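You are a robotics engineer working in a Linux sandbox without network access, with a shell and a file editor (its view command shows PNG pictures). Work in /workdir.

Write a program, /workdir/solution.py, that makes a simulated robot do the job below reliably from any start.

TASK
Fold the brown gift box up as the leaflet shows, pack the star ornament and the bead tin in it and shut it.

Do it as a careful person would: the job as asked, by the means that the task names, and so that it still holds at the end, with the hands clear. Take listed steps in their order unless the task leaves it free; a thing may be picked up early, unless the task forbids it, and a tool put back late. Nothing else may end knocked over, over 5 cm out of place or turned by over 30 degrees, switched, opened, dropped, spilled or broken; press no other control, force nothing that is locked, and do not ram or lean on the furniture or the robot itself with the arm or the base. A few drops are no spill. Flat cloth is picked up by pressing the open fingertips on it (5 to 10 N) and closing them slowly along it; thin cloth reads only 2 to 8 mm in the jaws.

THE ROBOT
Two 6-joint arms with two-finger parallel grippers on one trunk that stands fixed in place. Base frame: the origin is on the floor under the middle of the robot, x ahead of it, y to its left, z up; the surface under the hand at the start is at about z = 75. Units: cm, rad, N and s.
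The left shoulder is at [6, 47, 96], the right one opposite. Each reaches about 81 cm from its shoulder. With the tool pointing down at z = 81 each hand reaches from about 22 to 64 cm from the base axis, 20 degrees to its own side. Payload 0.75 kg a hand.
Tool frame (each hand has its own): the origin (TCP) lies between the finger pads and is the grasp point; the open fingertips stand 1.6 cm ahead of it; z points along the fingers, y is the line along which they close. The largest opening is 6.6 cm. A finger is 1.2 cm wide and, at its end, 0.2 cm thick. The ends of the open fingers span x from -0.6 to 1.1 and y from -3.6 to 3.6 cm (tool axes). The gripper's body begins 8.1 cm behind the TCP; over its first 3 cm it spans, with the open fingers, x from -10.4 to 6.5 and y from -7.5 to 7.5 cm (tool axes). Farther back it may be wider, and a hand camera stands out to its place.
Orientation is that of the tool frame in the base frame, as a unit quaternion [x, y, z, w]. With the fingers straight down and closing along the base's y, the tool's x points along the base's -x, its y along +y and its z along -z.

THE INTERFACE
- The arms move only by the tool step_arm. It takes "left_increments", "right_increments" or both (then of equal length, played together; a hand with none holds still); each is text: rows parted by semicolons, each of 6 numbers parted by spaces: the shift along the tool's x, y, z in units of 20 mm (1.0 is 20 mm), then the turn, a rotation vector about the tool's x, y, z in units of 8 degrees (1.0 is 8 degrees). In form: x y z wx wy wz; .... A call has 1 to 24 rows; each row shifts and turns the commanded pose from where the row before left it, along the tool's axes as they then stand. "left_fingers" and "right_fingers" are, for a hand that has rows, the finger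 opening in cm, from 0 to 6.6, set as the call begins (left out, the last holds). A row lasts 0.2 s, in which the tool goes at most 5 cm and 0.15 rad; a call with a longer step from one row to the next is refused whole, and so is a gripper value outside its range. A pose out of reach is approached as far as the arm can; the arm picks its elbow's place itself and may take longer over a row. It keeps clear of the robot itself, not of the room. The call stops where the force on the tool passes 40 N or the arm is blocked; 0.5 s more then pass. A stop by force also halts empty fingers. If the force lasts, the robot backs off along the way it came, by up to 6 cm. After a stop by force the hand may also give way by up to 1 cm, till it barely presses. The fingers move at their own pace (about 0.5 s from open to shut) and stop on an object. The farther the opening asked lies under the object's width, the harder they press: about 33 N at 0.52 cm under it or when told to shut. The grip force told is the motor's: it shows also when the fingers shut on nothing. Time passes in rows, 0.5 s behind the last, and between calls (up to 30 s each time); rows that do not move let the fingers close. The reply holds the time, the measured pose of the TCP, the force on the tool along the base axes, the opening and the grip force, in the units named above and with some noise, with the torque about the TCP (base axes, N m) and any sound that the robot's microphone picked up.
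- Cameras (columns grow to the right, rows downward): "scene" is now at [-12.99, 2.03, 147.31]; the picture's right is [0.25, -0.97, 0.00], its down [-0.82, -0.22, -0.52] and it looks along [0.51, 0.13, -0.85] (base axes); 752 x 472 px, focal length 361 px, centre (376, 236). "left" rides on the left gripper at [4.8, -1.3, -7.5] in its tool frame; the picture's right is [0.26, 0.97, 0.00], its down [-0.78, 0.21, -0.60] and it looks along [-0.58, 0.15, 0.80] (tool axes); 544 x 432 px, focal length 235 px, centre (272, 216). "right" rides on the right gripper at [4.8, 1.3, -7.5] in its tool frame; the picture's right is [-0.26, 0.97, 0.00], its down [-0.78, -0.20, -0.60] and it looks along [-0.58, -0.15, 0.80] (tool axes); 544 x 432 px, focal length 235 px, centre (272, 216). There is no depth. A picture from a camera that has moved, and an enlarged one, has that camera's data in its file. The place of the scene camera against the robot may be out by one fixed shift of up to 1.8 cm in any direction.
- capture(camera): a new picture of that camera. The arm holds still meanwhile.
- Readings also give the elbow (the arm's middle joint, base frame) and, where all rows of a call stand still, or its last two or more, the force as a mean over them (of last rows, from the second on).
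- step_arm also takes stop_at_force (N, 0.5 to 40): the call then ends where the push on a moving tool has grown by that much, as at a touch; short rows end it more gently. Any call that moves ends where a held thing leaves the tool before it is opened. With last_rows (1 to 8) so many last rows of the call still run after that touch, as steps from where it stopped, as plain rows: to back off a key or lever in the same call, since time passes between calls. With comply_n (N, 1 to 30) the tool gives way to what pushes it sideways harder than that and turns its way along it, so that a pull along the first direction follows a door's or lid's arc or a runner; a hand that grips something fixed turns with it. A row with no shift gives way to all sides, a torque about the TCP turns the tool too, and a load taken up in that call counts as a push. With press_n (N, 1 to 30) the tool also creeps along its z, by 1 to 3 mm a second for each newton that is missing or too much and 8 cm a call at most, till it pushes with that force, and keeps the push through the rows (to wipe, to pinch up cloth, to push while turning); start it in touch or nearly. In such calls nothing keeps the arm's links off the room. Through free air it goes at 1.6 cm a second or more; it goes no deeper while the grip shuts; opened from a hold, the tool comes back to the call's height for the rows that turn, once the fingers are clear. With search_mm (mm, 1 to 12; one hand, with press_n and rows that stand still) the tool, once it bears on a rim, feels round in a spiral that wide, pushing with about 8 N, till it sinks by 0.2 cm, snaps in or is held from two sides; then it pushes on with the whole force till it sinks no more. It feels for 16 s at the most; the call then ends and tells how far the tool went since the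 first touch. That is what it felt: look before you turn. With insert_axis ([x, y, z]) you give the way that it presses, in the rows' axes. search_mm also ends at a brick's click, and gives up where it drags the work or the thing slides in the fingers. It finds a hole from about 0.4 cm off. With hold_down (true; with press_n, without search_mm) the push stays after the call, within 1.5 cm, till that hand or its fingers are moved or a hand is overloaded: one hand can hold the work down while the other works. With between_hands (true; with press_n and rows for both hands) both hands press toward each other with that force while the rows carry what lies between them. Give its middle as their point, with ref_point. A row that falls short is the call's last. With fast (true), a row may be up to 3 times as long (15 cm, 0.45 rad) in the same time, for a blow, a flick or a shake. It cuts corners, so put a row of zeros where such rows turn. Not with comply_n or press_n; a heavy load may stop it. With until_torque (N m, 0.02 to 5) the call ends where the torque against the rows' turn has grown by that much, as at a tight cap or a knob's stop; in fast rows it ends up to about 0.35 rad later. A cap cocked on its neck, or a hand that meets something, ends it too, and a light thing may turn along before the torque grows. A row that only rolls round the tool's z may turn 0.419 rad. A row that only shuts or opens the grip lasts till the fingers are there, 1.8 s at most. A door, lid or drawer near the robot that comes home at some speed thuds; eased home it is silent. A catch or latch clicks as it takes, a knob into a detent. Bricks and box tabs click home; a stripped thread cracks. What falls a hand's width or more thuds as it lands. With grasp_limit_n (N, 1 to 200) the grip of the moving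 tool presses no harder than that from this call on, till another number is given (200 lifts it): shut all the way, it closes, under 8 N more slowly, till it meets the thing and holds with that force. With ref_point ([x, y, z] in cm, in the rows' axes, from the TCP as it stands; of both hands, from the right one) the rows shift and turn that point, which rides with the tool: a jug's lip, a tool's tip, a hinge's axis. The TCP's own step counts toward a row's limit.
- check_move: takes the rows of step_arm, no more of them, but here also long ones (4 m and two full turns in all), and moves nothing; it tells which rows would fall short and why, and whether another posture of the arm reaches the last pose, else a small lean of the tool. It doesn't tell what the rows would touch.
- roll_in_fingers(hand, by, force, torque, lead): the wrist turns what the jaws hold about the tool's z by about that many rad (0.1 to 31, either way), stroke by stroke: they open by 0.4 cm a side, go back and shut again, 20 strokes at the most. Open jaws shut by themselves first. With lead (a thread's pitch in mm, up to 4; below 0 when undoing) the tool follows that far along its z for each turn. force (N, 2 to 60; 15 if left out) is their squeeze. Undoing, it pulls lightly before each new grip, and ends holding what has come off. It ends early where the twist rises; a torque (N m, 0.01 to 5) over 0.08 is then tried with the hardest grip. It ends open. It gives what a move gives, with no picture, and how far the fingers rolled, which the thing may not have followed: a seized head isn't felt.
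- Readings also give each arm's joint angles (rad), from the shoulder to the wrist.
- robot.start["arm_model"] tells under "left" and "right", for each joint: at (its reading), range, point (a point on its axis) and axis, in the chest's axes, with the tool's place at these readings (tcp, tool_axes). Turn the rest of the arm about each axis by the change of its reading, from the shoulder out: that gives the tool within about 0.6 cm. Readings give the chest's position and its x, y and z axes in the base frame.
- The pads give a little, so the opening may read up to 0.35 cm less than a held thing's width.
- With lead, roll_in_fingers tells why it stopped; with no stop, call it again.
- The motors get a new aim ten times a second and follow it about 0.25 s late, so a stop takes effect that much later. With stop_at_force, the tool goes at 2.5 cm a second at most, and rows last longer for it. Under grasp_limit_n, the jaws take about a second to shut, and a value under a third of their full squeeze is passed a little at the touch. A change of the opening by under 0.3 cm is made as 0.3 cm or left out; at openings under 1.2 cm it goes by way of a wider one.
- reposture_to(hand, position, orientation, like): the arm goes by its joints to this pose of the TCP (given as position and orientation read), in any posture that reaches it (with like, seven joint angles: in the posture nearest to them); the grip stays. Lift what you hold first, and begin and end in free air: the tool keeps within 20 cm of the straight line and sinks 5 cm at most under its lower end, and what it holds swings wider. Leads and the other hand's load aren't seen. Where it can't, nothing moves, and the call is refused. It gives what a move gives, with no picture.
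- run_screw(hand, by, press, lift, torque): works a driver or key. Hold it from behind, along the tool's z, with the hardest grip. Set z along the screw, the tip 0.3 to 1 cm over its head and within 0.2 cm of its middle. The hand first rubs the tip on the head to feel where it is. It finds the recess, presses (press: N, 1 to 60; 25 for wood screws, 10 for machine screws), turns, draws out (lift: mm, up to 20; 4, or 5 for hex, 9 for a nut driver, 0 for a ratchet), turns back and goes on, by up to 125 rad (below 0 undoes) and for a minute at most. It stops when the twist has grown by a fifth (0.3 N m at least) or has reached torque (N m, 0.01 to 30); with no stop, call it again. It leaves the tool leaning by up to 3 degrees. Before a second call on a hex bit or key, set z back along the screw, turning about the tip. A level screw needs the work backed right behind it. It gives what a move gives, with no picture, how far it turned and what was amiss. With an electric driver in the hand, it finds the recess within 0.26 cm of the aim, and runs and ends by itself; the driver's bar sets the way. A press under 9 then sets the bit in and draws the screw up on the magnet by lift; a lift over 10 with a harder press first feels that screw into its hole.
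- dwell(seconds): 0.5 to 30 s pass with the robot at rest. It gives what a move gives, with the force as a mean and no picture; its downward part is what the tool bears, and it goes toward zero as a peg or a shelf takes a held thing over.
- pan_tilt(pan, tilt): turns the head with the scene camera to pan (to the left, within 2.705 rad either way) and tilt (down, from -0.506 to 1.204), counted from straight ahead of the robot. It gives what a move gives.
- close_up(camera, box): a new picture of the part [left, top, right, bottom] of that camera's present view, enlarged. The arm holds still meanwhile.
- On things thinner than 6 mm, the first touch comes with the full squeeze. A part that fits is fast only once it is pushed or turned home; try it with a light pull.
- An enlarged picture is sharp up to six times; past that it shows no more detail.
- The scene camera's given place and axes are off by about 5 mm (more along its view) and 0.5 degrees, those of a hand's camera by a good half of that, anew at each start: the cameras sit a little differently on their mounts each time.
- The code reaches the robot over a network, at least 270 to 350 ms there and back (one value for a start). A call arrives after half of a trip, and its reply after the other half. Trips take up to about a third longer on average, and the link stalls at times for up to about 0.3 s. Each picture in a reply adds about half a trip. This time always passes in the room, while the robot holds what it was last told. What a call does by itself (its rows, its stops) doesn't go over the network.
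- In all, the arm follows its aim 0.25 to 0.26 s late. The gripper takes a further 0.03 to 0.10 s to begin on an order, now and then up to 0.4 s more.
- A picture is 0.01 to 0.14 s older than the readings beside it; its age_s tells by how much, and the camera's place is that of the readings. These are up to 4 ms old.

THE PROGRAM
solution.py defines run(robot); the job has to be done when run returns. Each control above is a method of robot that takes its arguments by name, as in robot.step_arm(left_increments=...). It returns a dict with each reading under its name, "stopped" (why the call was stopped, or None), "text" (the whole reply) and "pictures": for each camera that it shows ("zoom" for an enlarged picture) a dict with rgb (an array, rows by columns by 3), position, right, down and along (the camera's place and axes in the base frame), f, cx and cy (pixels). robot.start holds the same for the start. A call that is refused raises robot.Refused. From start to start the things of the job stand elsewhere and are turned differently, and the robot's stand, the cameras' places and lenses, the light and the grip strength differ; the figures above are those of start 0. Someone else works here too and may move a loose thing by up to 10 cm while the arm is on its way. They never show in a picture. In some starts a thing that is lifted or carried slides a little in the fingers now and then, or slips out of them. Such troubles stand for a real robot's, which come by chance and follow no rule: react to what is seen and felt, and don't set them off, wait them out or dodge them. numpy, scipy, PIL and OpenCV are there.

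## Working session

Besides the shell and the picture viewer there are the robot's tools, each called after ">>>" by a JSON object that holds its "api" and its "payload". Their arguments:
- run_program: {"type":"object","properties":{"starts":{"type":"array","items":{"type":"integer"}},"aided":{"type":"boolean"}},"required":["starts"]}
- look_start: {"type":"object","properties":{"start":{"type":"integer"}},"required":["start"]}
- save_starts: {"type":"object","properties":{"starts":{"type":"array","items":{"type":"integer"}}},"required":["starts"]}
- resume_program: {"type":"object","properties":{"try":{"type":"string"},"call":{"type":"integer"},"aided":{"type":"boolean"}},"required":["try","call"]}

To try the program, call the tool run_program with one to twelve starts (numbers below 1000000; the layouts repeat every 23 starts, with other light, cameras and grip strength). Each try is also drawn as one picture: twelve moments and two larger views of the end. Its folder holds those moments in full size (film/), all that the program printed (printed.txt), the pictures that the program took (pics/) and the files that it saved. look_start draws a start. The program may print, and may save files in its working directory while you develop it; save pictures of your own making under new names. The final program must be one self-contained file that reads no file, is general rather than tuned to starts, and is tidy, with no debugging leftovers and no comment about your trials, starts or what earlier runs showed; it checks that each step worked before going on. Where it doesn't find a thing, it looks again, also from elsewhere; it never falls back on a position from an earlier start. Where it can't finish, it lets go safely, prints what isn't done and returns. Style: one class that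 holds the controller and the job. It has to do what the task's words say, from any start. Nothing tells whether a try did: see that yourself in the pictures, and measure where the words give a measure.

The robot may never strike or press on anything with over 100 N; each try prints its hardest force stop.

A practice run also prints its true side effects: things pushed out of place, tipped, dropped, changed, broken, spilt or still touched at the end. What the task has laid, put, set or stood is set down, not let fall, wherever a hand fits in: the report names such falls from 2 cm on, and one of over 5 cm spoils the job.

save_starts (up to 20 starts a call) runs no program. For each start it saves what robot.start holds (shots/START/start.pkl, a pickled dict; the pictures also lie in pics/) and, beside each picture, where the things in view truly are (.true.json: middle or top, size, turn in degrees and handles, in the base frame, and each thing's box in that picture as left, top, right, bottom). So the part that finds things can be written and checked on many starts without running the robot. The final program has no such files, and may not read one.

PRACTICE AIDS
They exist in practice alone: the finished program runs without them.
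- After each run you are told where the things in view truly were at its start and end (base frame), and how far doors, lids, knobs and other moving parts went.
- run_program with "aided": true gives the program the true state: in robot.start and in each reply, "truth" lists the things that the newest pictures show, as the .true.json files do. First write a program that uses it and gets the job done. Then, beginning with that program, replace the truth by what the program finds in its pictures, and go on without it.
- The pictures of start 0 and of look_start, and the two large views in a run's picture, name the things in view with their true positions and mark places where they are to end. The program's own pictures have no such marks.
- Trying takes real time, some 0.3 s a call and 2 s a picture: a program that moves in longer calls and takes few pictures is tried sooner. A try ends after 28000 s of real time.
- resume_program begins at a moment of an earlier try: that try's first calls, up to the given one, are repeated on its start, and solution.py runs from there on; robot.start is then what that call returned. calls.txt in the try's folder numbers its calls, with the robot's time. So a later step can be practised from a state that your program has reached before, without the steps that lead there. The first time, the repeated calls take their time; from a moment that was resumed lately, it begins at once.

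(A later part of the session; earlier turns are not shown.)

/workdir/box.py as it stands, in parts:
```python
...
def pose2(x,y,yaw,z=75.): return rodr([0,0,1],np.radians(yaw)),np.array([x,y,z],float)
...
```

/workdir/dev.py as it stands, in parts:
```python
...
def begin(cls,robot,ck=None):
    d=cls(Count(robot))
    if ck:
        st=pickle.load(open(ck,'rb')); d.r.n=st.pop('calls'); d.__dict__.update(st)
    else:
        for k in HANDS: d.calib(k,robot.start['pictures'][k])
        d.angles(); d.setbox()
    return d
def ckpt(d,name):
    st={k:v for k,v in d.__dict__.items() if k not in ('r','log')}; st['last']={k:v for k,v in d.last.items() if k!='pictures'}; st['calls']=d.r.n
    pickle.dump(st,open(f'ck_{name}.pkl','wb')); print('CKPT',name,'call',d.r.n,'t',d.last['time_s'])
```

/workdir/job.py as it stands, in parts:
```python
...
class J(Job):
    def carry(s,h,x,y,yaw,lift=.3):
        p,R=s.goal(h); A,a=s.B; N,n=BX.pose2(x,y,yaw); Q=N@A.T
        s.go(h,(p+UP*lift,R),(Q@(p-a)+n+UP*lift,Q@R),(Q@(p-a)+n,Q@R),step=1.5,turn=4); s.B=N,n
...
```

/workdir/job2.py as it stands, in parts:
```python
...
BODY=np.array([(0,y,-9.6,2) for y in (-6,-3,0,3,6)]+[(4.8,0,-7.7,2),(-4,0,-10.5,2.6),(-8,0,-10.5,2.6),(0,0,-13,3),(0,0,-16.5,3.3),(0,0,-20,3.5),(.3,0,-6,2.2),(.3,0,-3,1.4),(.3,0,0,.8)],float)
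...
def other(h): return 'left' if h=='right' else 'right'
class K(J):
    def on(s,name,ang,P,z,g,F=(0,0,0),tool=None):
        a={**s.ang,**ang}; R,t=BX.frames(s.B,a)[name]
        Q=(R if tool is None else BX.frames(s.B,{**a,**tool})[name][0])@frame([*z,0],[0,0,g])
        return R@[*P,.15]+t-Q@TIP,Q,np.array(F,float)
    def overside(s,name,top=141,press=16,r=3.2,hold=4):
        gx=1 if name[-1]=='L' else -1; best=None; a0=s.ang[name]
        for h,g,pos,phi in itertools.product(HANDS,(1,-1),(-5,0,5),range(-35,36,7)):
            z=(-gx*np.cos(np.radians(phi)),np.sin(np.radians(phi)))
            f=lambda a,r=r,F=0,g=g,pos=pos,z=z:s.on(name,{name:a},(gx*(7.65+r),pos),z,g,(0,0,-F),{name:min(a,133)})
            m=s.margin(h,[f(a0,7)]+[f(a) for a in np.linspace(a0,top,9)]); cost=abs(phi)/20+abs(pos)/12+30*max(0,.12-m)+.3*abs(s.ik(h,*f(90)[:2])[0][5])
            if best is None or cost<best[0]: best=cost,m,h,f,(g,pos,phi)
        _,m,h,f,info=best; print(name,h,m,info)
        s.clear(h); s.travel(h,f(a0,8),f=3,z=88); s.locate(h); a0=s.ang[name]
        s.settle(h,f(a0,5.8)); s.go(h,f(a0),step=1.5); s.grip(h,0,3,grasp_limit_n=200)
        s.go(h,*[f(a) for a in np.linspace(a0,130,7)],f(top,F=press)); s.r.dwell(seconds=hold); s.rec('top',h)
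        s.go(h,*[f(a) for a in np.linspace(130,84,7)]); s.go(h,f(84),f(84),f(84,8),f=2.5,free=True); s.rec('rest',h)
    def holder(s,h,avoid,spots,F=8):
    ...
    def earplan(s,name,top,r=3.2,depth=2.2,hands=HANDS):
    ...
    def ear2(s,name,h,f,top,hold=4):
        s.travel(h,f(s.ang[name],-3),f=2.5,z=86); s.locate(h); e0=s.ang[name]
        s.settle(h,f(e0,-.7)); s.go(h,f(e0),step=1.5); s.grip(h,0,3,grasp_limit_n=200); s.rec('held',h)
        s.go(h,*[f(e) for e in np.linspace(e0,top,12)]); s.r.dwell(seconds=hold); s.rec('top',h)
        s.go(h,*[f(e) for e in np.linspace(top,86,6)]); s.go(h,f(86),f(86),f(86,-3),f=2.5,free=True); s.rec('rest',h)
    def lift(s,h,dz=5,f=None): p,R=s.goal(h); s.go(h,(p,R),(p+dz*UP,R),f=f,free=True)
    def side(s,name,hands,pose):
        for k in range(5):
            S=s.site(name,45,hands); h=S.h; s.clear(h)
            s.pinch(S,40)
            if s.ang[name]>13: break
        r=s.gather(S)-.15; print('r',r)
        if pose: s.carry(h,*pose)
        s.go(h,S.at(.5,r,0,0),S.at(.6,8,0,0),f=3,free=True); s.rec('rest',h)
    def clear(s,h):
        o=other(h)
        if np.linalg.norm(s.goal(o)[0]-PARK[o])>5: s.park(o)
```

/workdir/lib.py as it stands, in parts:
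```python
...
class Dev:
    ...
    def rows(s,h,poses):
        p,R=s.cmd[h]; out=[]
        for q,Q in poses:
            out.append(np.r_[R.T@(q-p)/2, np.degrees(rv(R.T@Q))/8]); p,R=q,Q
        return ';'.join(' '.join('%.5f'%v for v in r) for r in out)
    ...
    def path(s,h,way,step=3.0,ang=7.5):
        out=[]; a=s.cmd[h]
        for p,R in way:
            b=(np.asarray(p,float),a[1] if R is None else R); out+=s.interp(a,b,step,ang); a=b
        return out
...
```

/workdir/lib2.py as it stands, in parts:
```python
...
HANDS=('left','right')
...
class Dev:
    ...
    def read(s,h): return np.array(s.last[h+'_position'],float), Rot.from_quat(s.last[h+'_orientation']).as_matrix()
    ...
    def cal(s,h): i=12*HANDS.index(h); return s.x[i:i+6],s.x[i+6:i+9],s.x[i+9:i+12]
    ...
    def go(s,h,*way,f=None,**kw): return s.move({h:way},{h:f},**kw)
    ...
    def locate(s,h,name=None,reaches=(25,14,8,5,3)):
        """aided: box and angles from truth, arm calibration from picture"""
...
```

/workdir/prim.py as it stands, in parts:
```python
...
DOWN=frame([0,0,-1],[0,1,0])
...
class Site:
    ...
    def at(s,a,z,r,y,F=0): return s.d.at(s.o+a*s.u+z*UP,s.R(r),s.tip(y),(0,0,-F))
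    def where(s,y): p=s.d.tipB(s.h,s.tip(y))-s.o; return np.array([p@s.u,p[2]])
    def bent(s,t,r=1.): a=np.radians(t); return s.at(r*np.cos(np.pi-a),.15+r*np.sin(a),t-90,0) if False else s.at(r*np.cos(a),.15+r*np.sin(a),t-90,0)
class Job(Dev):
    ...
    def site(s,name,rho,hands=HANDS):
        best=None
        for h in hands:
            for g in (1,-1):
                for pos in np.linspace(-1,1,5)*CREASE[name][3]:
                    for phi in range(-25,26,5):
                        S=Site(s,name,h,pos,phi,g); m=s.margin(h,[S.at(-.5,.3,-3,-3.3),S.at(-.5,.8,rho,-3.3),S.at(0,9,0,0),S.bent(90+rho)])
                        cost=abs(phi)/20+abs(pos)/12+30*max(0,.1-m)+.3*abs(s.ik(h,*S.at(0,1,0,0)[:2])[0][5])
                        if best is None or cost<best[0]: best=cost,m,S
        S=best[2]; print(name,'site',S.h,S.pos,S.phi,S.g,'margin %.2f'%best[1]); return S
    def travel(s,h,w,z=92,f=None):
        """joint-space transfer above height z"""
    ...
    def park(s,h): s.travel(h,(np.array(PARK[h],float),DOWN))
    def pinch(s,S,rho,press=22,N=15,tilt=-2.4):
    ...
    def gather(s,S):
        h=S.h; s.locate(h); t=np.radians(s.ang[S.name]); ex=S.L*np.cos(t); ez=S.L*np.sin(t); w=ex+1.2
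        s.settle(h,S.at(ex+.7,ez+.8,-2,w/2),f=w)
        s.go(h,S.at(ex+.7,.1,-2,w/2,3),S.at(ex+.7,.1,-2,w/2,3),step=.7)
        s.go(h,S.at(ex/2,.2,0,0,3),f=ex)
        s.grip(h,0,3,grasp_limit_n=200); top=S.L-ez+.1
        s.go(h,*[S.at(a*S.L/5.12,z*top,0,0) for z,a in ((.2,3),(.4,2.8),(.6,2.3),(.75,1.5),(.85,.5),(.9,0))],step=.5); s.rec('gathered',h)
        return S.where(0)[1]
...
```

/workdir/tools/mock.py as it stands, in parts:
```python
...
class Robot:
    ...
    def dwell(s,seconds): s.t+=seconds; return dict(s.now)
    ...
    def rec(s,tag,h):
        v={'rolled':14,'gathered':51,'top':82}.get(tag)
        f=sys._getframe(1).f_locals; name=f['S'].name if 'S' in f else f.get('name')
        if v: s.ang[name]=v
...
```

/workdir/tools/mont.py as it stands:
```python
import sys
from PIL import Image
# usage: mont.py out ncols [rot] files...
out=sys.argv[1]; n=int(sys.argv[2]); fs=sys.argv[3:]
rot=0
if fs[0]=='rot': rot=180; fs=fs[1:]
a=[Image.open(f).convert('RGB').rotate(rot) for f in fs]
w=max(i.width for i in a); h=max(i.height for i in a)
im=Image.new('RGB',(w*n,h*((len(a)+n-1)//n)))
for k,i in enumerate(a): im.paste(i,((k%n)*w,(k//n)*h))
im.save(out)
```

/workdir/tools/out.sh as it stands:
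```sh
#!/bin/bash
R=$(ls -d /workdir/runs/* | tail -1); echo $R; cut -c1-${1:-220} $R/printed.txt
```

>>> {"api": "run_program", "payload": {"starts": [0], "aided": true}}

```text
start 0: the program crashed; ended at 203 s after 103 calls; force stops 0; side effects: none; picture: runs/032_start0/film.png
truly, at the start (base frame, cm): brown gift box middle [42.7, -3.7, 75.1], turned 168.0 degrees; star ornament middle [35.1, 19.8, 76.4], turned -58.0 degrees; brown gift box inside top [42.7, -3.9, 75.3], turned 168.0 degrees; bead tin middle [43.7, 23.2, 76.4], turned -68.0 degrees; brown gift box right back ear middle [30.6, -12.1, 75.1], turned to 0.0 degrees (shut 90.0, open 0.0); ornament board middle [39.5, 21.5, 75.3], turned -68.0 degrees; brown gift box right side middle [32.7, -1.6, 75.1], turned to -0.0 degrees (shut 90.0, open 0.0); brown gift box right front ear middle [35.0, 8.9, 75.1], turned to -0.0 degrees (shut 90.0, open 0.0); brown gift box back wall middle [40.5, -14.2, 75.1], turned to -0.0 degrees (shut 90.0, open 0.0); brown gift box inner wall middle [46.1, 12.4, 75.1], turned to 0.0 degrees (shut 90.0, open 0.0); brown gift box right lid wing middle [29.4, -22.6, 75.1], turned to 0.0 degrees (shut 90.0, open 0.0); brown gift box wall top middle [45.5, 9.6, 75.1], turned to -0.0 degrees (shut 90.0, open 0.0); brown gift box front wall middle [44.9, 6.8, 75.1], turned to -0.0 degrees (shut 90.0, open 0.0); folded yellow t-shirt middle [40.0, 41.5, 78.1], turned -89.0 degrees; brown gift box lid middle [38.4, -24.2, 75.1], turned to 0.0 degrees (shut 90.0, open 0.0); folded red t-shirt middle [41.0, 41.9, 76.0], turned -91.0 degrees
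truly, at the end (base frame, cm): brown gift box middle [32.9, -6.6, 75.1], turned -158.0 degrees; star ornament middle [35.1, 19.8, 76.4], turned -59.0 degrees; brown gift box inside top [32.9, -6.8, 75.3], turned -158.0 degrees; bead tin middle [43.7, 23.2, 76.4], turned -69.0 degrees; folded yellow t-shirt middle [40.0, 41.5, 78.1], turned -89.0 degrees; paint dabber middle [39.3, -40.5, 78.9], turned 76.0 degrees; brown gift box right lid wing middle [32.3, -29.7, 75.2], turned to 0.4 degrees (shut 90.0, open 0.0); folded red t-shirt middle [41.0, 41.9, 76.0], turned -91.0 degrees; brown gift box right back ear middle [27.4, -20.3, 75.2], turned to 0.4 degrees (shut 90.0, open 0.0); brown gift box lid middle [40.7, -26.0, 75.1], turned to -0.0 degrees (shut 90.0, open 0.0); brown gift box lid flap middle [44.4, -35.0, 75.2], turned to 0.0 degrees (shut 90.0, open 0.0); ornament board middle [39.5, 21.6, 75.3], turned -69.0 degrees; brown gift box back wall middle [36.9, -16.5, 75.1], turned to 0.0 degrees (shut 90.0, open 0.0); orange beaker middle [49.0, -41.0, 77.3], turned 90.0 degrees; brown gift box right side middle [23.4, -10.4, 75.2], turned to 1.1 degrees (shut 90.0, open 0.0); brown gift box inner wall middle [26.7, 8.7, 75.2], turned to -0.0 degrees (shut 90.0, open 0.0)
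truly, parts that move: brown gift box right back ear turns from 90 (shut) to 0 (open) degrees: 0 at the start, 0 to 0.4 on the way, 0.4 at the end; brown gift box right side turns from 90 (shut) to 0 (open) degrees: -0 at the start, -0 to 1.1 on the way, 1.1 at the end; brown gift box right front ear turns from 90 (shut) to 0 (open) degrees: -0 at the start, -0 to 0.5 on the way, 0.5 at the end; brown gift box back wall turns from 90 (shut) to 0 (open) degrees: -0 at the start, -0.7 to 0.2 on the way, 0 at the end; brown gift box inner wall turns from 90 (shut) to 0 (open) degrees: 0 at the start, 0 to 0 on the way, -0 at the end; brown gift box right lid wing turns from 90 (shut) to 0 (open) degrees: 0 at the start, 0 to 0.4 on the way, 0.4 at the end; brown gift box wall top turns from 90 (shut) to 0 (open) degrees: -0 at the start, -0 to -0 on the way, 0 at the end; brown gift box front wall turns from 90 (shut) to 0 (open) degrees: -0 at the start, -0 to 0.7 on the way, 0 at the end
, 'fearL': -1.3} op 5.03 0.2 miss [ 0.  0. -0.]
rest box [32.9, -6.6, 75.1] -158.0 0 {'sideR': 1.1, 'sideL': 78.7, 'fearL': -1.3, 'bearL': -1.3} op 6.16 0.0 miss [-0.22  0.21 -0.07]
TEXT ["right hand out of reach, approached as far as the arm can: row 1 (row 1: the arm would meet the robot's body; short by 2.7 cm and 0.017 rad)"]
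TEXT ["right hand out of reach, approached as far as the arm can: row 1 (row 1: the arm would meet the robot's body; short by 0.8 cm and 0.017 rad)"]
TEXT ["right hand out of reach, approached as far as the arm can: row 1 (row 1: the arm would meet the robot's body; short by 1.7 cm and 0.0 rad)"]
gathered box [32.9, -6.6, 75.1] -158.0 0 {'sideR': 1.1, 'sideL': 78.7, 'fearL': -1.3, 'bearL': -1.3} op 0.0 23.6 miss [ 0.22  0.24 -0.06]
r 4.395824520139504
rest box [32.9, -6.6, 75.1] -158.0 0 {'sideR': 1.1, 'sideL': 78.7, 'fearL': -1.3, 'bearL': -1.3} op 3.0 0.2 miss [ 0.35  0.19 -0.08]
sideR left -1.503435370960652 (1, 0, 0)
Traceback (most recent call last):
  File "solution.py", line 9, in run
    d.side('sideR',['right'],(36,-5.7,20)); d.overside('sideR')
                                            ~~~~~~~~~~^^^^^^^^^
  File "/workdir/job2.py", line 23, in overside
    s.clear(h); s.travel(h,f(a0,8),f=3,z=88); s.locate(h); a0=s.ang[name]
                ~~~~~~~~^^^^^^^^^^^^^^^^^^^^
  File "/workdir/prim.py", line 47, in travel
    s.go(h,*way,f=f,free=True,step=4.4,turn=7.6)
    ~~~~^^^^^^^^^^^^^^^^^^^^^^^^^^^^^^^^^^^^^^^^
  File "/workdir/lib2.py", line 84, in go
    def go(s,h,*way,f=None,**kw): return s.move({h:way},{h:f},**kw)
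                                         ~~~~~~^^^^^^^^^^^^^^^^^^^^
  File "/workdir/lib2.py", line 79, in move
    plans={h:s.plan(h,w,step,turn) for h,w in ways.items()}
             ~~~~~~^^^^^^^^^^^^^^^
  File "/workdir/lib2.py", line 39, in plan
    if slack<.3 or q[2]<.2 or q[4]<.25 or (q<arm.LIMITS[:,0]+.03).any() or (q>arm.LIMITS[:,1]-.03).any() or np.abs(q-q0).max()>1: raise Short(f'{h} {q} slack {slack} p {p}')
                                                                                                                                  ^^^^^^^^^^^^^^^^^^^^^^^^^^^^^^^^^^^^^^^^^^^
lib2.Short: left [-1.5   1.25  0.49  1.17  1.96 -0.29] slack 0.6779622727603538 p [26.9  -2.89 89.17]
```

```bash
cd /workdir; tools/out.sh 200 | head -40
```

```text
/workdir/runs/032_start0
 box [42.7, -3.7, 75.1] 168.0 0 {}
sideL site right 6.0 5 -1 margin 0.14
rolled box [42.1, -4.1, 75.1] 167.0 0 {'sideL': 40.6} op 4.91 4.5 miss [-0.18 -0.59 -0.43]
rest box [41.5, -4.0, 75.2] 167.0 0 {'sideL': 16.7} op 6.16 0.1 miss [0.07 0.08 0.43]
gathered box [41.7, -3.9, 75.2] 166.0 0 {'sideL': 89.1} op 0.2 33.3 miss [0.1  0.01 0.35]
r 3.566053656165997
rest box [34.1, -6.2, 75.2] -159.0 0 {'sideL': 49.4} op 3.0 0.1 miss [ 0.1  -0.   -0.01]
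sideL left 0.14542087669747808 (-1, 5, -21)
top box [33.9, -5.9, 75.1] -159.0 0 {'sideL': 136.0, 'fearL': -2.0, 'sideR': 1.1, 'bearL': -2.0} op 0.2 32.8 miss [ 0.15  0.2  -0.07]
rest box [33.8, -5.6, 75.2] -159.0 0 {'sideL': 79.0, 'fearL': -1.3, 'bearL': -1.3, 'sideR': 1.1} op 2.5 0.0 miss [-0.17  0.04  0.12]
sideR site right -3.0 0 1 margin 0.13
TEXT ["right hand out of reach, approached as far as the arm can: row 6 (row 6: the arm would meet the robot's body; short by 0.6 cm and 0.017 rad)"]
TEXT ["right hand out of reach, approached as far as the arm can: row 1 (row 1: the arm would meet the robot's body; short by 0.3 cm and 0.017 rad)"]
rolled box [33.6, -5.7, 75.1] -159.0 0 {'sideR': 1.1, 'sideL': 78.9, 'bearL': -1.3, 'fearL': -1.3} op 5.38 8.2 miss [-0.  0. -0.]
rest box [32.9, -6.6, 75.1] -158.0 0 {'sideR': 1.1, 'sideL': 78.7, 'bearL': -1.3, 'fearL': -1.3} op 6.08 0.1 miss [-1.11 -0.53 -1.25]
sideR site right 0.0 0 1 margin 0.12
TEXT ["right hand out of reach, approached as far as the arm can: row 8 (row 8: the arm would meet the robot's body; short by 3.2 cm and 0.0 rad)"]
TEXT ["right hand out of reach, approached as far as the arm can: row 1 (row 1: the arm would meet the robot's body; short by 2.2 cm and 0.017 rad)"]
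TEXT ["right hand out of reach, approached as far as the arm can: row 3 (row 3: the arm would meet the robot's body; short by 0.5 cm and 0.0 rad)"]
TEXT ["right hand out of reach, approached as far as the arm can: row 1 (row 1: the arm would meet the robot's body; short by 1.4 cm and 0.0 rad)"]
rolled box [32.9, -6.6, 75.1] -158.0 0 {'sideR': 1.1, 'sideL': 78.7, 'bearL': -1.3, 'fearL': -1.3} op 4.49 0.0 miss [ 0. -0. -0.]
rest box [32.9, -6.6, 75.1] -158.0 0 {'sideR': 1.1, 'sideL': 78.7, 'fearL': -1.3, 'bearL': -1.3} op 6.08 0.0 miss [-0.02  0.28 -0.19]
sideR site right 0.0 0 1 margin 0.12
TEXT ["right hand out of reach, approached as far as the arm can: row 9 (row 9: the arm would meet the robot's body; short by 1.0 cm and 0.0 rad)"]
TEXT ["right hand out of reach, approached as far as the arm can: row 1 (row 1: the arm would meet the robot's body; short by 3.0 cm and 0.035 rad)"]
TEXT ["right hand out of reach, approached as far as the arm can: row 1 (row 1: the arm would meet the robot's body; short by 0.3 cm and 0.0 rad)"]
TEXT ["right hand out of reach, approached as far as the arm can: row 1 (row 1: the arm would meet the robot's body; short by 1.2 cm and 0.0 rad)"]
rolled box [32.9, -6.6, 75.1] -158.0 0 {'sideR': 1.1, 'sideL': 78.7, 'fearL': -1.3, 'bearL': -1.3} op 5.11 0.0 miss [0. 0. 0.]
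rest box [32.9, -6.6, 75.1] -158.0 0 {'sideR': 1.1, 'sideL': 78.7, 'fearL': -1.3, 'bearL': -1.3} op 6.08 0.1 miss [ 0.17  0.   -0.17]
sideR site right 0.0 0 1 margin 0.12
TEXT ["right hand out of reach, approached as far as the arm can: row 9 (row 9: the arm would meet the robot's body; short by 0.9 cm and 0.0 rad)"]
TEXT ["right hand out of reach, approached as far as the arm can: row 1 (row 1: the arm would meet the robot's body; short by 3.2 cm and 0.017 rad)"]
TEXT ["right hand out of reach, approached as far as the arm can: row 1 (row 1: the arm would meet the robot's body; short by 0.4 cm and 0.0 rad)"]
TEXT ["right hand out of reach, approached as far as the arm can: row 1 (row 1: the arm would meet the robot's body; short by 1.4 cm and 0.017 rad)"]
rolled box [32.9, -6.6, 75.1] -158.0 0 {'sideR': 1.1, 'sideL': 78.7, 'fearL': -1.3, 'bearL': -1.3} op 4.49 0.0 miss [-0.  0. -0.]
rest box [32.9, -6.6, 75.1] -158.0 0 {'sideR': 1.1, 'sideL': 78.7, 'fearL': -1.3, 'bearL': -1.3} op 6.08 0.1 miss [-0.08 -0.06 -0.05]
sideR site right 0.0 0 1 margin 0.12
TEXT ["right hand out of reach, approached as far as the arm can: row 9 (row 9: the arm would meet the robot's body; short by 1.2 cm and 0.0 rad)"]
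TEXT ["right hand out of reach, approached as far as the arm can: row 1 (row 1: the arm would meet the robot's body; short by 3.0 cm and 0.017 rad)"]
```

```bash
cd /workdir
cat > solution.py <<'E'
import sys; sys.path.insert(0,'/workdir')
from job2 import *
import re
def run(robot):
    d=begin(K,robot); out=[]
    for h,y in (('right',-14),):
      for z in (77,80,84):
        for lean in (0,20,35,50):
            for yaw in (0,90,180,270):
                R=rot([0,1,0],-lean)@rot(UP,yaw)@DOWN; p0,R0=d.cmd[h]
                if abs(arm.ik(h,np.array([30,y,z]),R)[0][5])>2.8: continue
                P=[np.array([38,y,95]),np.array([38,y,z])]+[np.array([38-k*1.2,y,z]) for k in range(1,21)]; rows=[]
                for p in P: rows.append(' '.join('%.5f'%x for x in np.r_[R0.T@(p-p0)/2,np.degrees(rv(R0.T@R))/8])); p0,R0=p,R
                t=robot.check_move(right_increments=';'.join(rows)); t=t['text'] if isinstance(t,dict) else t
                m=re.findall(r'row (\d+)[^;]*body; short by ([\d.]+)',t)
                if not out: print(t)
                k=int(m[0][0]) if m else None
                out.append((z,lean,yaw,k and P[k-1][0],m and m[0][1],t)); print(out[-1][:5])
    pickle.dump(out,open('probe.pkl','wb'))
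E
```

```text
(no output)
```

>>> {"api": "run_program", "payload": {"starts": [0], "aided": true}}

```text
start 0: the program ran to its end; ended at 16 s after 46 calls; force stops 0; side effects: none; picture: runs/033_start0/film.png
truly, at the start (base frame, cm): brown gift box middle [42.7, -3.7, 75.1], turned 168.0 degrees; star ornament middle [35.1, 19.8, 76.4], turned -58.0 degrees; brown gift box inside top [42.7, -3.9, 75.3], turned 168.0 degrees; bead tin middle [43.7, 23.2, 76.4], turned -68.0 degrees; brown gift box right back ear middle [30.6, -12.1, 75.1], turned to 0.0 degrees (shut 90.0, open 0.0); ornament board middle [39.5, 21.5, 75.3], turned -68.0 degrees; brown gift box right side middle [32.7, -1.6, 75.1], turned to -0.0 degrees (shut 90.0, open 0.0); brown gift box right front ear middle [35.0, 8.9, 75.1], turned to -0.0 degrees (shut 90.0, open 0.0); brown gift box back wall middle [40.5, -14.2, 75.1], turned to -0.0 degrees (shut 90.0, open 0.0); brown gift box inner wall middle [46.1, 12.4, 75.1], turned to 0.0 degrees (shut 90.0, open 0.0); brown gift box right lid wing middle [29.4, -22.6, 75.1], turned to 0.0 degrees (shut 90.0, open 0.0); brown gift box wall top middle [45.5, 9.6, 75.1], turned to -0.0 degrees (shut 90.0, open 0.0); brown gift box front wall middle [44.9, 6.8, 75.1], turned to -0.0 degrees (shut 90.0, open 0.0); folded yellow t-shirt middle [40.0, 41.5, 78.1], turned -89.0 degrees; brown gift box lid middle [38.4, -24.2, 75.1], turned to 0.0 degrees (shut 90.0, open 0.0); folded red t-shirt middle [41.0, 41.9, 76.0], turned -91.0 degrees
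truly, at the end (base frame, cm): brown gift box middle [42.7, -3.7, 75.1], turned 168.0 degrees; star ornament middle [35.1, 19.8, 76.4], turned -58.0 degrees; brown gift box inside top [42.7, -3.9, 75.3], turned 168.0 degrees; bead tin middle [43.7, 23.2, 76.4], turned -68.0 degrees; brown gift box right back ear middle [30.6, -12.1, 75.1], turned to 0.0 degrees (shut 90.0, open 0.0); ornament board middle [39.5, 21.5, 75.3], turned -68.0 degrees; brown gift box right side middle [32.7, -1.6, 75.1], turned to -0.0 degrees (shut 90.0, open 0.0); brown gift box right front ear middle [35.0, 8.9, 75.1], turned to -0.0 degrees (shut 90.0, open 0.0); brown gift box back wall middle [40.5, -14.2, 75.1], turned to -0.0 degrees (shut 90.0, open 0.0); brown gift box inner wall middle [46.1, 12.4, 75.1], turned to 0.0 degrees (shut 90.0, open 0.0); brown gift box right lid wing middle [29.4, -22.6, 75.1], turned to 0.0 degrees (shut 90.0, open 0.0); brown gift box wall top middle [45.5, 9.6, 75.1], turned to -0.0 degrees (shut 90.0, open 0.0); brown gift box front wall middle [44.9, 6.8, 75.1], turned to -0.0 degrees (shut 90.0, open 0.0); folded yellow t-shirt middle [40.0, 41.5, 78.1], turned -89.0 degrees; brown gift box lid middle [38.4, -24.2, 75.1], turned to 0.0 degrees (shut 90.0, open 0.0); folded red t-shirt middle [41.0, 41.9, 76.0], turned -91.0 degrees
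truly, parts that move: brown gift box right back ear turns from 90 (shut) to 0 (open) degrees: 0 at the start, 0 to 0 on the way, 0 at the end; brown gift box right side turns from 90 (shut) to 0 (open) degrees: -0 at the start, -0 to -0 on the way, -0 at the end; brown gift box right front ear turns from 90 (shut) to 0 (open) degrees: -0 at the start, -0 to -0 on the way, -0 at the end; brown gift box back wall turns from 90 (shut) to 0 (open) degrees: -0 at the start, -0 to -0 on the way, -0 at the end; brown gift box inner wall turns from 90 (shut) to 0 (open) degrees: 0 at the start, 0 to 0 on the way, 0 at the end; brown gift box right lid wing turns from 90 (shut) to 0 (open) degrees: 0 at the start, 0 to 0 on the way, 0 at the end; brown gift box wall top turns from 90 (shut) to 0 (open) degrees: -0 at the start, -0 to -0 on the way, -0 at the end; brown gift box front wall turns from 90 (shut) to 0 (open) degrees: -0 at the start, -0 to -0 on the way, -0 at the end
 box [42.7, -3.7, 75.1] 168.0 0 {}
right hand would fall short: row 17, 18, 19, 20, 21, 22 (row 17: the arm would meet the robot's body; short by 0.5 cm and 0.0 rad; no clear posture reaches the last pose from here)
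(77, 0, 0, np.float64(20.0), '0.5')
(77, 0, 90, np.float64(22.4), '1.2')
(77, 0, 180, np.float64(20.0), '0.3')
(77, 0, 270, np.float64(22.4), '1.2')
(77, 20, 0, np.float64(26.0), '0.6')
(77, 20, 90, np.float64(27.200000000000003), '0.5')
(77, 20, 180, np.float64(29.6), '1.4')
(77, 35, 0, np.float64(27.200000000000003), '0.4')
(77, 35, 90, np.float64(28.4), '0.9')
(77, 35, 180, np.float64(33.2), '0.5')
(77, 35, 270, None, [])
(77, 50, 0, np.float64(29.6), '0.3')
(77, 50, 90, np.float64(29.6), '0.5')
(77, 50, 180, np.float64(33.2), '0.5')
(77, 50, 270, None, [])
(80, 0, 0, np.float64(18.8), '0.5')
(80, 0, 90, np.float64(22.4), '0.7')
(80, 0, 180, np.float64(18.8), '0.6')
(80, 0, 270, np.float64(22.4), '0.5')
(80, 20, 0, np.float64(20.0), '1.0')
(80, 20, 90, np.float64(23.6), '1.3')
(80, 20, 180, np.float64(20.0), '1.0')
(80, 35, 0, np.float64(26.0), '0.6')
(80, 35, 90, np.float64(27.200000000000003), '1.3')
(80, 35, 180, np.float64(32.0), '1.2')
(80, 35, 270, None, [])
(80, 50, 0, np.float64(27.200000000000003), '0.9')
(80, 50, 90, np.float64(28.4), '1.5')
(80, 50, 180, np.float64(33.2), '0.7')
(80, 50, 270, None, [])
(84, 0, 0, np.float64(17.6), '1.0')
(84, 0, 90, np.float64(20.0), '1.2')
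(84, 0, 180, np.float64(17.6), '0.3')
(84, 0, 270, np.float64(20.0), '1.2')
(84, 20, 0, np.float64(17.6), '0.6')
(84, 20, 90, np.float64(21.2), '0.6')
(84, 20, 180, np.float64(16.400000000000002), '1.0')
(84, 35, 0, np.float64(16.400000000000002), '1.3')
(84, 35, 90, np.float64(22.4), '0.6')
(84, 35, 180, np.float64(16.400000000000002), '0.6')
(84, 35, 270, None, [])
(84, 50, 0, np.float64(16.400000000000002), '1.3')
(84, 50, 90, np.float64(24.8), '0.4')
(84, 50, 180, np.float64(33.2), '0.6')
(84, 50, 270, None, [])
```

```bash
cd /workdir
python - <<'E'
s=open('job2.py').read()
s=s.replace("class K(J):\n","""from vk import ikv
def marginv(h,p,R):
    q,slack=ikv(h,p,R); c=p[...,None,:]+BODY[:,:3]@np.swapaxes(R,-1,-2)
    stand=(np.hypot(np.maximum(c[...,0]-19,0),np.maximum(c[...,2]-84.5,0))-BODY[:,3]).min(-1); low=(c[...,:11,2]-BODY[:11,3]).min(-1)-75.5
    m=np.minimum.reduce([(slack-.5)/8,q[...,4]-.3,(q-arm.LIMITS[:,0]).min(-1)-.04,(arm.LIMITS[:,1]-q).min(-1)-.04,stand/8,low/8]).min(-1)
    return np.where(np.abs(np.diff(q,axis=-2)).max((-1,-2))>3.3,-1,m) if p.shape[-2]>1 else m
class K(J):
    def margin(s,h,P): return float(marginv(h,np.array([w[0] for w in P])-s.cal(h)[1],np.array([w[1] for w in P])))
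""")
s=s.replace("def overside(s,name,top=141","def overside(s,name,pose=None,top=141")
s=s.replace("s.go(h,*[f(a) for a in np.linspace(130,84,7)]); s.go(h,f(84),f(84),f(84,8)","s.go(h,*[f(a) for a in np.linspace(130,82,7)])\n        if pose: s.carry(h,*pose)\n        s.go(h,f(82),f(82),f(82,8)")
s=s.replace("s.go(h,S.at(.5,r,0,0),S.at(.6,8,0,0),f=3,free=True)","s.go(h,S.at(.9,r,0,0),S.at(.9,r,0,0),S.at(.9,r,0,0),S.at(1.2,8,0,0),f=5,free=True)")
open('job2.py','w').write(s)
s=open('prim.py').read()
s=s.replace("S.at(0,9,0,0),S.bent(90+rho)]","S.at(0,9,0,0)]")
open('prim.py','w').write(s)
E
cat > solution.py <<'E'
import sys; sys.path.insert(0,'/workdir')
from job2 import *
def run(robot):
    d=begin(K,robot)
    d.park('right'); d.travel('left',d.at([0,12,10],rot([0,0,1],180-60)@DOWN,[0,0,0])); d.locate('left'); d.travel('left',d.at([0,12,8],rot([1,0,0],-20)@DOWN,[0,0,0])); d.locate('left'); d.park('left')
    d.travel('right',d.at([0,-8,10],DOWN,[0,0,0])); d.locate('right')
    d.travel('right',d.at([0,-12,8],rot([0,0,1],70)@rot([1,0,0],20)@DOWN,[0,0,0])); d.locate('right')
    d.side('sideR',['right'],None); d.overside('sideR',(37,-5,15))
    d.side('sideL',HANDS,None); d.overside('sideL',(36.5,-5.5,20))
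    ckpt(d,'sides')
    for pair,spots in ((('bearR','bearL'),[(x,y) for x in (-5,0,5) for y in (11,16)]),(('fearR','fearL'),[(x,y) for x in (-5,0,5) for y in (-16,-22)])):
        h='right' if pair[0][0]=='b' else 'left'
        P=[d.earplan(n,145,hands=[h]) for n in pair]
        for k in HANDS: d.park(k)
        d.holder(other(h),np.vstack([p[2] for p in P]),spots)
        for n,p in zip(pair,P): d.ear2(n,p[0],p[1],145)
        d.lift(other(h)); d.park(other(h)); ckpt(d,pair[0][:4])
E
python tools/mock.py 0 2>&1 | tail -23
```

```text
sideR site right -6.0 0 1 margin 0.18
r 3.617057792802831
sideR right -0.12180933203545324 (-1, 0, 7)
Traceback (most recent call last):
  File "/workdir/tools/mock.py", line 32, in <module>
    r=Robot(int(n)); runpy.run_path('/workdir/solution.py')['run'](r); print('time',r.t)
                     ~~~~~~~~~~~~~~~~~~~~~~~~~~~~~~~~~~~~~~~~~~~~~^^^
  File "/workdir/solution.py", line 8, in run
    d.side('sideR',['right'],None); d.overside('sideR',(37,-5,15))
                                    ~~~~~~~~~~^^^^^^^^^^^^^^^^^^^^
  File "/workdir/job2.py", line 32, in overside
    s.go(h,*[f(a) for a in np.linspace(a0,130,7)],f(top,F=press)); s.r.dwell(seconds=hold); s.rec('top',h)
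    ~~~~^^^^^^^^^^^^^^^^^^^^^^^^^^^^^^^^^^^^^^^^^^^^^^^^^^^^^^^^^
  File "/workdir/lib2.py", line 84, in go
    def go(s,h,*way,f=None,**kw): return s.move({h:way},{h:f},**kw)
                                         ~~~~~~^^^^^^^^^^^^^^^^^^^^
  File "/workdir/lib2.py", line 79, in move
    plans={h:s.plan(h,w,step,turn) for h,w in ways.items()}
             ~~~~~~^^^^^^^^^^^^^^^
  File "/workdir/lib2.py", line 39, in plan
    if slack<.3 or q[2]<.2 or q[4]<.25 or (q<arm.LIMITS[:,0]+.03).any() or (q>arm.LIMITS[:,1]-.03).any() or np.abs(q-q0).max()>1: raise Short(f'{h} {q} slack {slack} p {p}')
                                                                                                                                  ^^^^^^^^^^^^^^^^^^^^^^^^^^^^^^^^^^^^^^^^^^^
lib2.Short: right [ 0.73  1.2   0.61  0.63  1.66 -0.64] slack 1.304957894973839 p [38.29 -2.58 78.85]
```

```bash
cd /workdir; cat >> job2.py <<'E'
    def side(s,name,pose,after,top=141,press=16):
        def over(S,r,t,F=0): a=np.radians(t); return S.at(r*np.cos(a),.15+r*np.sin(a),min(t,133)-90,0,F)
        for k in range(5):
            best=None; B=s.B
            for h,g,pos,phi in itertools.product(HANDS,(1,-1),(-6,-3,0,3,6),range(-25,26,5)):
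                S=Site(s,name,h,pos,phi,g); s.B=B; m=s.margin(h,[S.at(-.5,.3,-3,-2.8),S.at(-.5,.3,20,-2.8),S.at(-.5,.8,40,-2.8),S.at(0,7,0,0)])
                if m<0: continue
                s.B=BX.pose2(*pose); m=min(m,s.margin(h,[over(S,3.4,t) for t in np.linspace(82,top,7)])); s.B=BX.pose2(*after); m=min(m,s.margin(h,[over(S,3.4,82),over(S,8,82)]))
                cost=abs(phi)/20+abs(pos)/12+30*max(0,.12-m)+.3*abs(s.ik(h,*S.at(0,1,0,0)[:2])[0][5])
                if best is None or cost<best[0]: best=cost,m,S
            s.B=B; S=best[2]; h=S.h; print(name,'site',S.h,S.pos,S.phi,S.g,'margin %.2f'%best[1]); s.clear(h)
            s.pinch(S,40)
            if s.ang[name]>13: break
        r=s.gather(S)-.15; print('r',r); s.carry(h,*pose)
        s.go(h,*[over(S,r,t) for t in np.linspace(90,130,6)],over(S,r,top,press)); s.r.dwell(seconds=4); s.rec('top',h)
        s.go(h,*[over(S,r,t) for t in np.linspace(130,82,7)]); s.carry(h,*after)
        s.go(h,over(S,r,82),over(S,r,82),over(S,8,82),f=2.5,free=True); s.rec('rest',h)
E
python - <<'E'
s=open('solution.py').read()
s=s.replace("d.side('sideR',['right'],None); d.overside('sideR',(37,-5,15))","d.side('sideR',(39,-4.5,-5),(37,-5,15))").replace("d.side('sideL',HANDS,None); d.overside('sideL',(36.5,-5.5,20))","d.side('sideL',(36.5,-5.5,20),(36.5,-5.5,20))")
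open('solution.py','w').write(s)
E
python tools/mock.py 0 2>&1 | tail -23
```

```text
 box [42.7, -3.7, 75.1] 168.0 0 {}
sideR site right -6 0 1 margin 0.16
r 3.617057792802831
sideL site left -6 -10 1 margin 0.18
r 4.616978426811832
CKPT sides call 53 t 0.0
bearR (0.2977373053956586, 'right') (1, 0)
bearL (0.1951829241743697, 'right') (1, 0)
holder left [  5.   16.    0.    0.  270.    0.5   5.    7.6]
CKPT bear call 81 t 0.0
fearR (0.19746094371842915, 'left') (1, 0)
fearL (0.15591372436852538, 'left') (-1, 0)
holder right [  0.   -16.     0.     0.   270.     0.55   8.33   7.6 ]
CKPT fear call 109 t 0.0
time 269.8000000000001
```

>>> {"api": "run_program", "payload": {"starts": [0], "aided": true}}

```text
start 0: the program crashed; ended at 190 s after 86 calls; force stops 0; side effects: gift box inner is still touched; picture: runs/034_start0/film.png
truly, at the start (base frame, cm): brown gift box middle [42.7, -3.7, 75.1], turned 168.0 degrees; star ornament middle [35.1, 19.8, 76.4], turned -58.0 degrees; brown gift box inside top [42.7, -3.9, 75.3], turned 168.0 degrees; bead tin middle [43.7, 23.2, 76.4], turned -68.0 degrees; brown gift box right back ear middle [30.6, -12.1, 75.1], turned to 0.0 degrees (shut 90.0, open 0.0); ornament board middle [39.5, 21.5, 75.3], turned -68.0 degrees; brown gift box right side middle [32.7, -1.6, 75.1], turned to -0.0 degrees (shut 90.0, open 0.0); brown gift box right front ear middle [35.0, 8.9, 75.1], turned to -0.0 degrees (shut 90.0, open 0.0); brown gift box back wall middle [40.5, -14.2, 75.1], turned to -0.0 degrees (shut 90.0, open 0.0); brown gift box inner wall middle [46.1, 12.4, 75.1], turned to 0.0 degrees (shut 90.0, open 0.0); brown gift box right lid wing middle [29.4, -22.6, 75.1], turned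 to 0.0 degrees (shut 90.0, open 0.0); brown gift box wall top middle [45.5, 9.6, 75.1], turned to -0.0 degrees (shut 90.0, open 0.0); brown gift box front wall middle [44.9, 6.8, 75.1], turned to -0.0 degrees (shut 90.0, open 0.0); folded yellow t-shirt middle [40.0, 41.5, 78.1], turned -89.0 degrees; brown gift box lid middle [38.4, -24.2, 75.1], turned to 0.0 degrees (shut 90.0, open 0.0); folded red t-shirt middle [41.0, 41.9, 76.0], turned -91.0 degrees
truly, at the end (base frame, cm): brown gift box middle [34.8, -5.6, 75.2], turned -162.0 degrees; star ornament middle [35.1, 19.9, 76.4], turned -59.0 degrees; brown gift box inside top [34.8, -5.8, 75.3], turned -162.0 degrees; bead tin middle [43.7, 23.2, 76.4], turned -69.0 degrees; brown gift box inner wall middle [29.8, 10.1, 75.1], turned to 0.1 degrees (shut 90.0, open 0.0); brown gift box wall top middle [30.6, 7.3, 75.1], turned to -0.1 degrees (shut 90.0, open 0.0); brown gift box front wall middle [31.5, 4.6, 75.2], turned to -0.0 degrees (shut 90.0, open 0.0); brown gift box right back ear middle [32.1, -15.0, 78.2], turned to 84.9 degrees (shut 90.0, open 0.0); brown gift box right front ear middle [23.7, 2.1, 77.6], turned to -1.0 degrees (shut 90.0, open 0.0); brown gift box right side middle [27.0, -8.1, 77.7], turned to 77.9 degrees (shut 90.0, open 0.0); brown gift box left front ear middle [41.2, 7.7, 75.8], turned to 0.4 degrees (shut 90.0, open 0.0); brown gift box back wall middle [38.0, -15.9, 75.2], turned to 0.0 degrees (shut 90.0, open 0.0); ornament board middle [39.5, 21.6, 75.3], turned -69.0 degrees; brown gift box right lid wing middle [32.5, -28.7, 75.2], turned to 0.2 degrees (shut 90.0, open 0.0); brown gift box lid middle [41.1, -25.6, 75.2], turned to -0.0 degrees (shut 90.0, open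 0.0); brown gift box left side middle [44.4, -2.6, 75.8], turned to 13.8 degrees (shut 90.0, open 0.0)
truly, parts that move: brown gift box right back ear turns from 90 (shut) to 0 (open) degrees: 0 at the start, -4.2 to 145.5 on the way, 84.9 at the end; brown gift box right side turns from 90 (shut) to 0 (open) degrees: -0 at the start, -0 to 137.6 on the way, 77.9 at the end; brown gift box right front ear turns from 90 (shut) to 0 (open) degrees: -0 at the start, -4 to -0 on the way, -1 at the end; brown gift box back wall turns from 90 (shut) to 0 (open) degrees: -0 at the start, -0.5 to 0.3 on the way, 0 at the end; brown gift box inner wall turns from 90 (shut) to 0 (open) degrees: 0 at the start, -0.1 to 0.1 on the way, 0.1 at the end; brown gift box right lid wing turns from 90 (shut) to 0 (open) degrees: 0 at the start, 0 to 0.2 on the way, 0.2 at the end; brown gift box wall top turns from 90 (shut) to 0 (open) degrees: -0 at the start, -0.1 to -0 on the way, -0.1 at the end; brown gift box front wall turns from 90 (shut) to 0 (open) degrees: -0 at the start, -0 to 0.5 on the way, -0 at the end
5.1] -164.0 0 {'sideL': 15.9, 'sideR': 79.6, 'fearR': -1.1, 'bearR': -1.1} op 6.12 0.1 miss [0.27 0.04 0.04]
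gathered box [34.9, -5.6, 75.2] -162.0 0 {'sideL': 13.8, 'sideR': 79.1, 'bearR': -1.1} op 0.0 26.7 miss [0.15 0.07 0.19]
r 3.474974105026368
top box [34.9, -5.6, 75.1] -162.0 0 {'sideL': 13.8, 'sideR': 79.1, 'bearR': -1.1} op 0.0 26.2 miss [-0.13  1.23 -2.12]
rest box [34.8, -5.6, 75.2] -162.0 0 {'sideL': 13.8, 'sideR': 79.0, 'bearR': -1.1} op 2.5 0.1 miss [0.21 0.22 0.13]
CKPT sides call 68 t 148.3
bearR (0.2151456309750051, 'right') (1, 0)
bearL (-1, 'right') (-1, 0)
holder left [  0.    16.     0.     0.   270.     0.53   4.18   7.6 ]
held box [34.8, -5.6, 75.2] -162.0 0 {'sideR': 79.0, 'sideL': 13.8} op 0.2 33.1 miss [0.1  0.16 0.06]
top box [34.8, -5.6, 75.1] -162.0 0 {'bearR': 145.5, 'sideR': 78.5, 'sideL': 13.8} op 0.2 32.7 miss [0.02 0.21 0.1 ]
rest box [34.8, -5.6, 75.2] -162.0 0 {'bearR': 84.9, 'sideR': 77.9, 'sideL': 13.8} op 2.5 0.0 miss [-0.08  0.01 -0.14]
Traceback (most recent call last):
  File "solution.py", line 16, in run
    for n,p in zip(pair,P): d.ear2(n,p[0],p[1],145)
                            ~~~~~~^^^^^^^^^^^^^^^^^
  File "/workdir/job2.py", line 63, in ear2
    s.travel(h,f(s.ang[name],-3),f=2.5,z=86); s.locate(h); e0=s.ang[name]
    ~~~~~~~~^^^^^^^^^^^^^^^^^^^^^^^^^^^^^^^^
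  File "/workdir/prim.py", line 47, in travel
    s.go(h,*way,f=f,free=True,step=4.4,turn=7.6)
    ~~~~^^^^^^^^^^^^^^^^^^^^^^^^^^^^^^^^^^^^^^^^
  File "/workdir/lib2.py", line 84, in go
    def go(s,h,*way,f=None,**kw): return s.move({h:way},{h:f},**kw)
                                         ~~~~~~^^^^^^^^^^^^^^^^^^^^
  File "/workdir/lib2.py", line 79, in move
    plans={h:s.plan(h,w,step,turn) for h,w in ways.items()}
             ~~~~~~^^^^^^^^^^^^^^^
  File "/workdir/lib2.py", line 39, in plan
    if slack<.3 or q[2]<.2 or q[4]<.25 or (q<arm.LIMITS[:,0]+.03).any() or (q>arm.LIMITS[:,1]-.03).any() or np.abs(q-q0).max()>1: raise Short(f'{h} {q} slack {slack} p {p}')
                                                                                                                                  ^^^^^^^^^^^^^^^^^^^^^^^^^^^^^^^^^^^^^^^^^^^
lib2.Short: right [0.65 1.17 0.67 0.41 2.19 1.78] slack 1.681700859271146 p [ 36.81 -15.21  82.29]
```

```bash
cd /workdir; tools/out.sh 200 | head -22; cat runs/034_start0/calls.txt | sed -n 30,70p | cut -c1-100; python tools/mont.py m.png 3 runs/034_start0/r0[6-9].png runs/034_start0/r1[0-3].png
```

```text
/workdir/runs/034_start0
 box [42.7, -3.7, 75.1] 168.0 0 {}
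sideR site right -6 0 1 margin 0.17
rolled box [42.5, -3.6, 75.1] 168.0 0 {'sideR': 43.7} op 5.03 5.1 miss [-0.28 -0.26 -0.39]
rest box [42.6, -3.6, 75.1] 168.0 0 {'sideR': 17.5} op 6.12 0.1 miss [-0.29  0.11  0.27]
gathered box [43.1, -3.4, 75.1] 168.0 0 {'sideR': 86.3} op 0.2 33.1 miss [0.25 0.29 0.62]
r 3.7834671454993924
top box [39.2, -4.4, 75.1] 175.0 0 {'bearR': -4.2, 'sideR': 137.6, 'fearR': -4.0} op 0.23 32.7 miss [0.24 0.08 0.17]
rest box [36.9, -5.0, 75.1] -165.0 0 {'bearR': -1.1, 'sideR': 79.8, 'fearR': -1.1} op 2.5 0.0 miss [-0.02 -0.04  0.14]
sideL site left -6 -5 1 margin 0.12
rolled box [36.9, -4.8, 75.2] -164.0 0 {'sideL': 15.9, 'sideR': 79.7, 'fearR': -1.1, 'bearR': -1.1} op 4.52 0.0 miss [-0.32  0.44 -0.72]
rest box [36.8, -4.6, 75.1] -164.0 0 {'sideL': 15.9, 'sideR': 79.6, 'fearR': -1.1, 'bearR': -1.1} op 6.12 0.1 miss [0.27 0.04 0.04]
gathered box [34.9, -5.6, 75.2] -162.0 0 {'sideL': 13.8, 'sideR': 79.1, 'bearR': -1.1} op 0.0 26.7 miss [0.15 0.07 0.19]
r 3.474974105026368
top box [34.9, -5.6, 75.1] -162.0 0 {'sideL': 13.8, 'sideR': 79.1, 'bearR': -1.1} op 0.0 26.2 miss [-0.13  1.23 -2.12]
rest box [34.8, -5.6, 75.2] -162.0 0 {'sideL': 13.8, 'sideR': 79.0, 'bearR': -1.1} op 2.5 0.1 miss [0.21 0.22 0.13]
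CKPT sides call 68 t 148.3
bearR (0.2151456309750051, 'right') (1, 0)
bearL (-1, 'right') (-1, 0)
holder left [  0.    16.     0.     0.   270.     0.53   4.18   7.6 ]
held box [34.8, -5.6, 75.2] -162.0 0 {'sideR': 79.0, 'sideL': 13.8} op 0.2 33.1 miss [0.1  0.16 0.06]
top box [34.8, -5.6, 75.1] -162.0 0 {'bearR': 145.5, 'sideR': 78.5, 'sideL': 13.8} op 0.2 32.7 miss [0.02 0.21 0.1 ]
30 67.0 s step_arm
31 70.4 s step_arm
32 70.7 s capture
33 72.7 s step_arm
34 76.3 s step_arm
35 81.1 s dwell
36 81.5 s capture
37 85.5 s step_arm
38 87.7 s step_arm
39 90.7 s step_arm
40 91.1 s capture
41 96.0 s step_arm
42 101.7 s step_arm
43 103.0 s step_arm
44 103.3 s capture
45 105.0 s step_arm
46 106.1 s step_arm
47 107.1 s step_arm
48 108.1 s step_arm
49 110.2 s step_arm
50 115.6 s step_arm
51 116.0 s capture
52 119.3 s step_arm
53 119.7 s capture
54 120.1 s capture
55 121.3 s step_arm
56 123.0 s step_arm
57 124.5 s step_arm
58 126.7 s step_arm
59 130.2 s step_arm
60 130.4 s capture
61 132.1 s step_arm
62 135.7 s step_arm
63 140.7 s dwell
64 140.9 s capture
65 144.9 s step_arm
66 146.3 s step_arm
67 148.3 s step_arm
68 148.6 s capture
69 154.4 s step_arm
70 155.8 s step_arm
```

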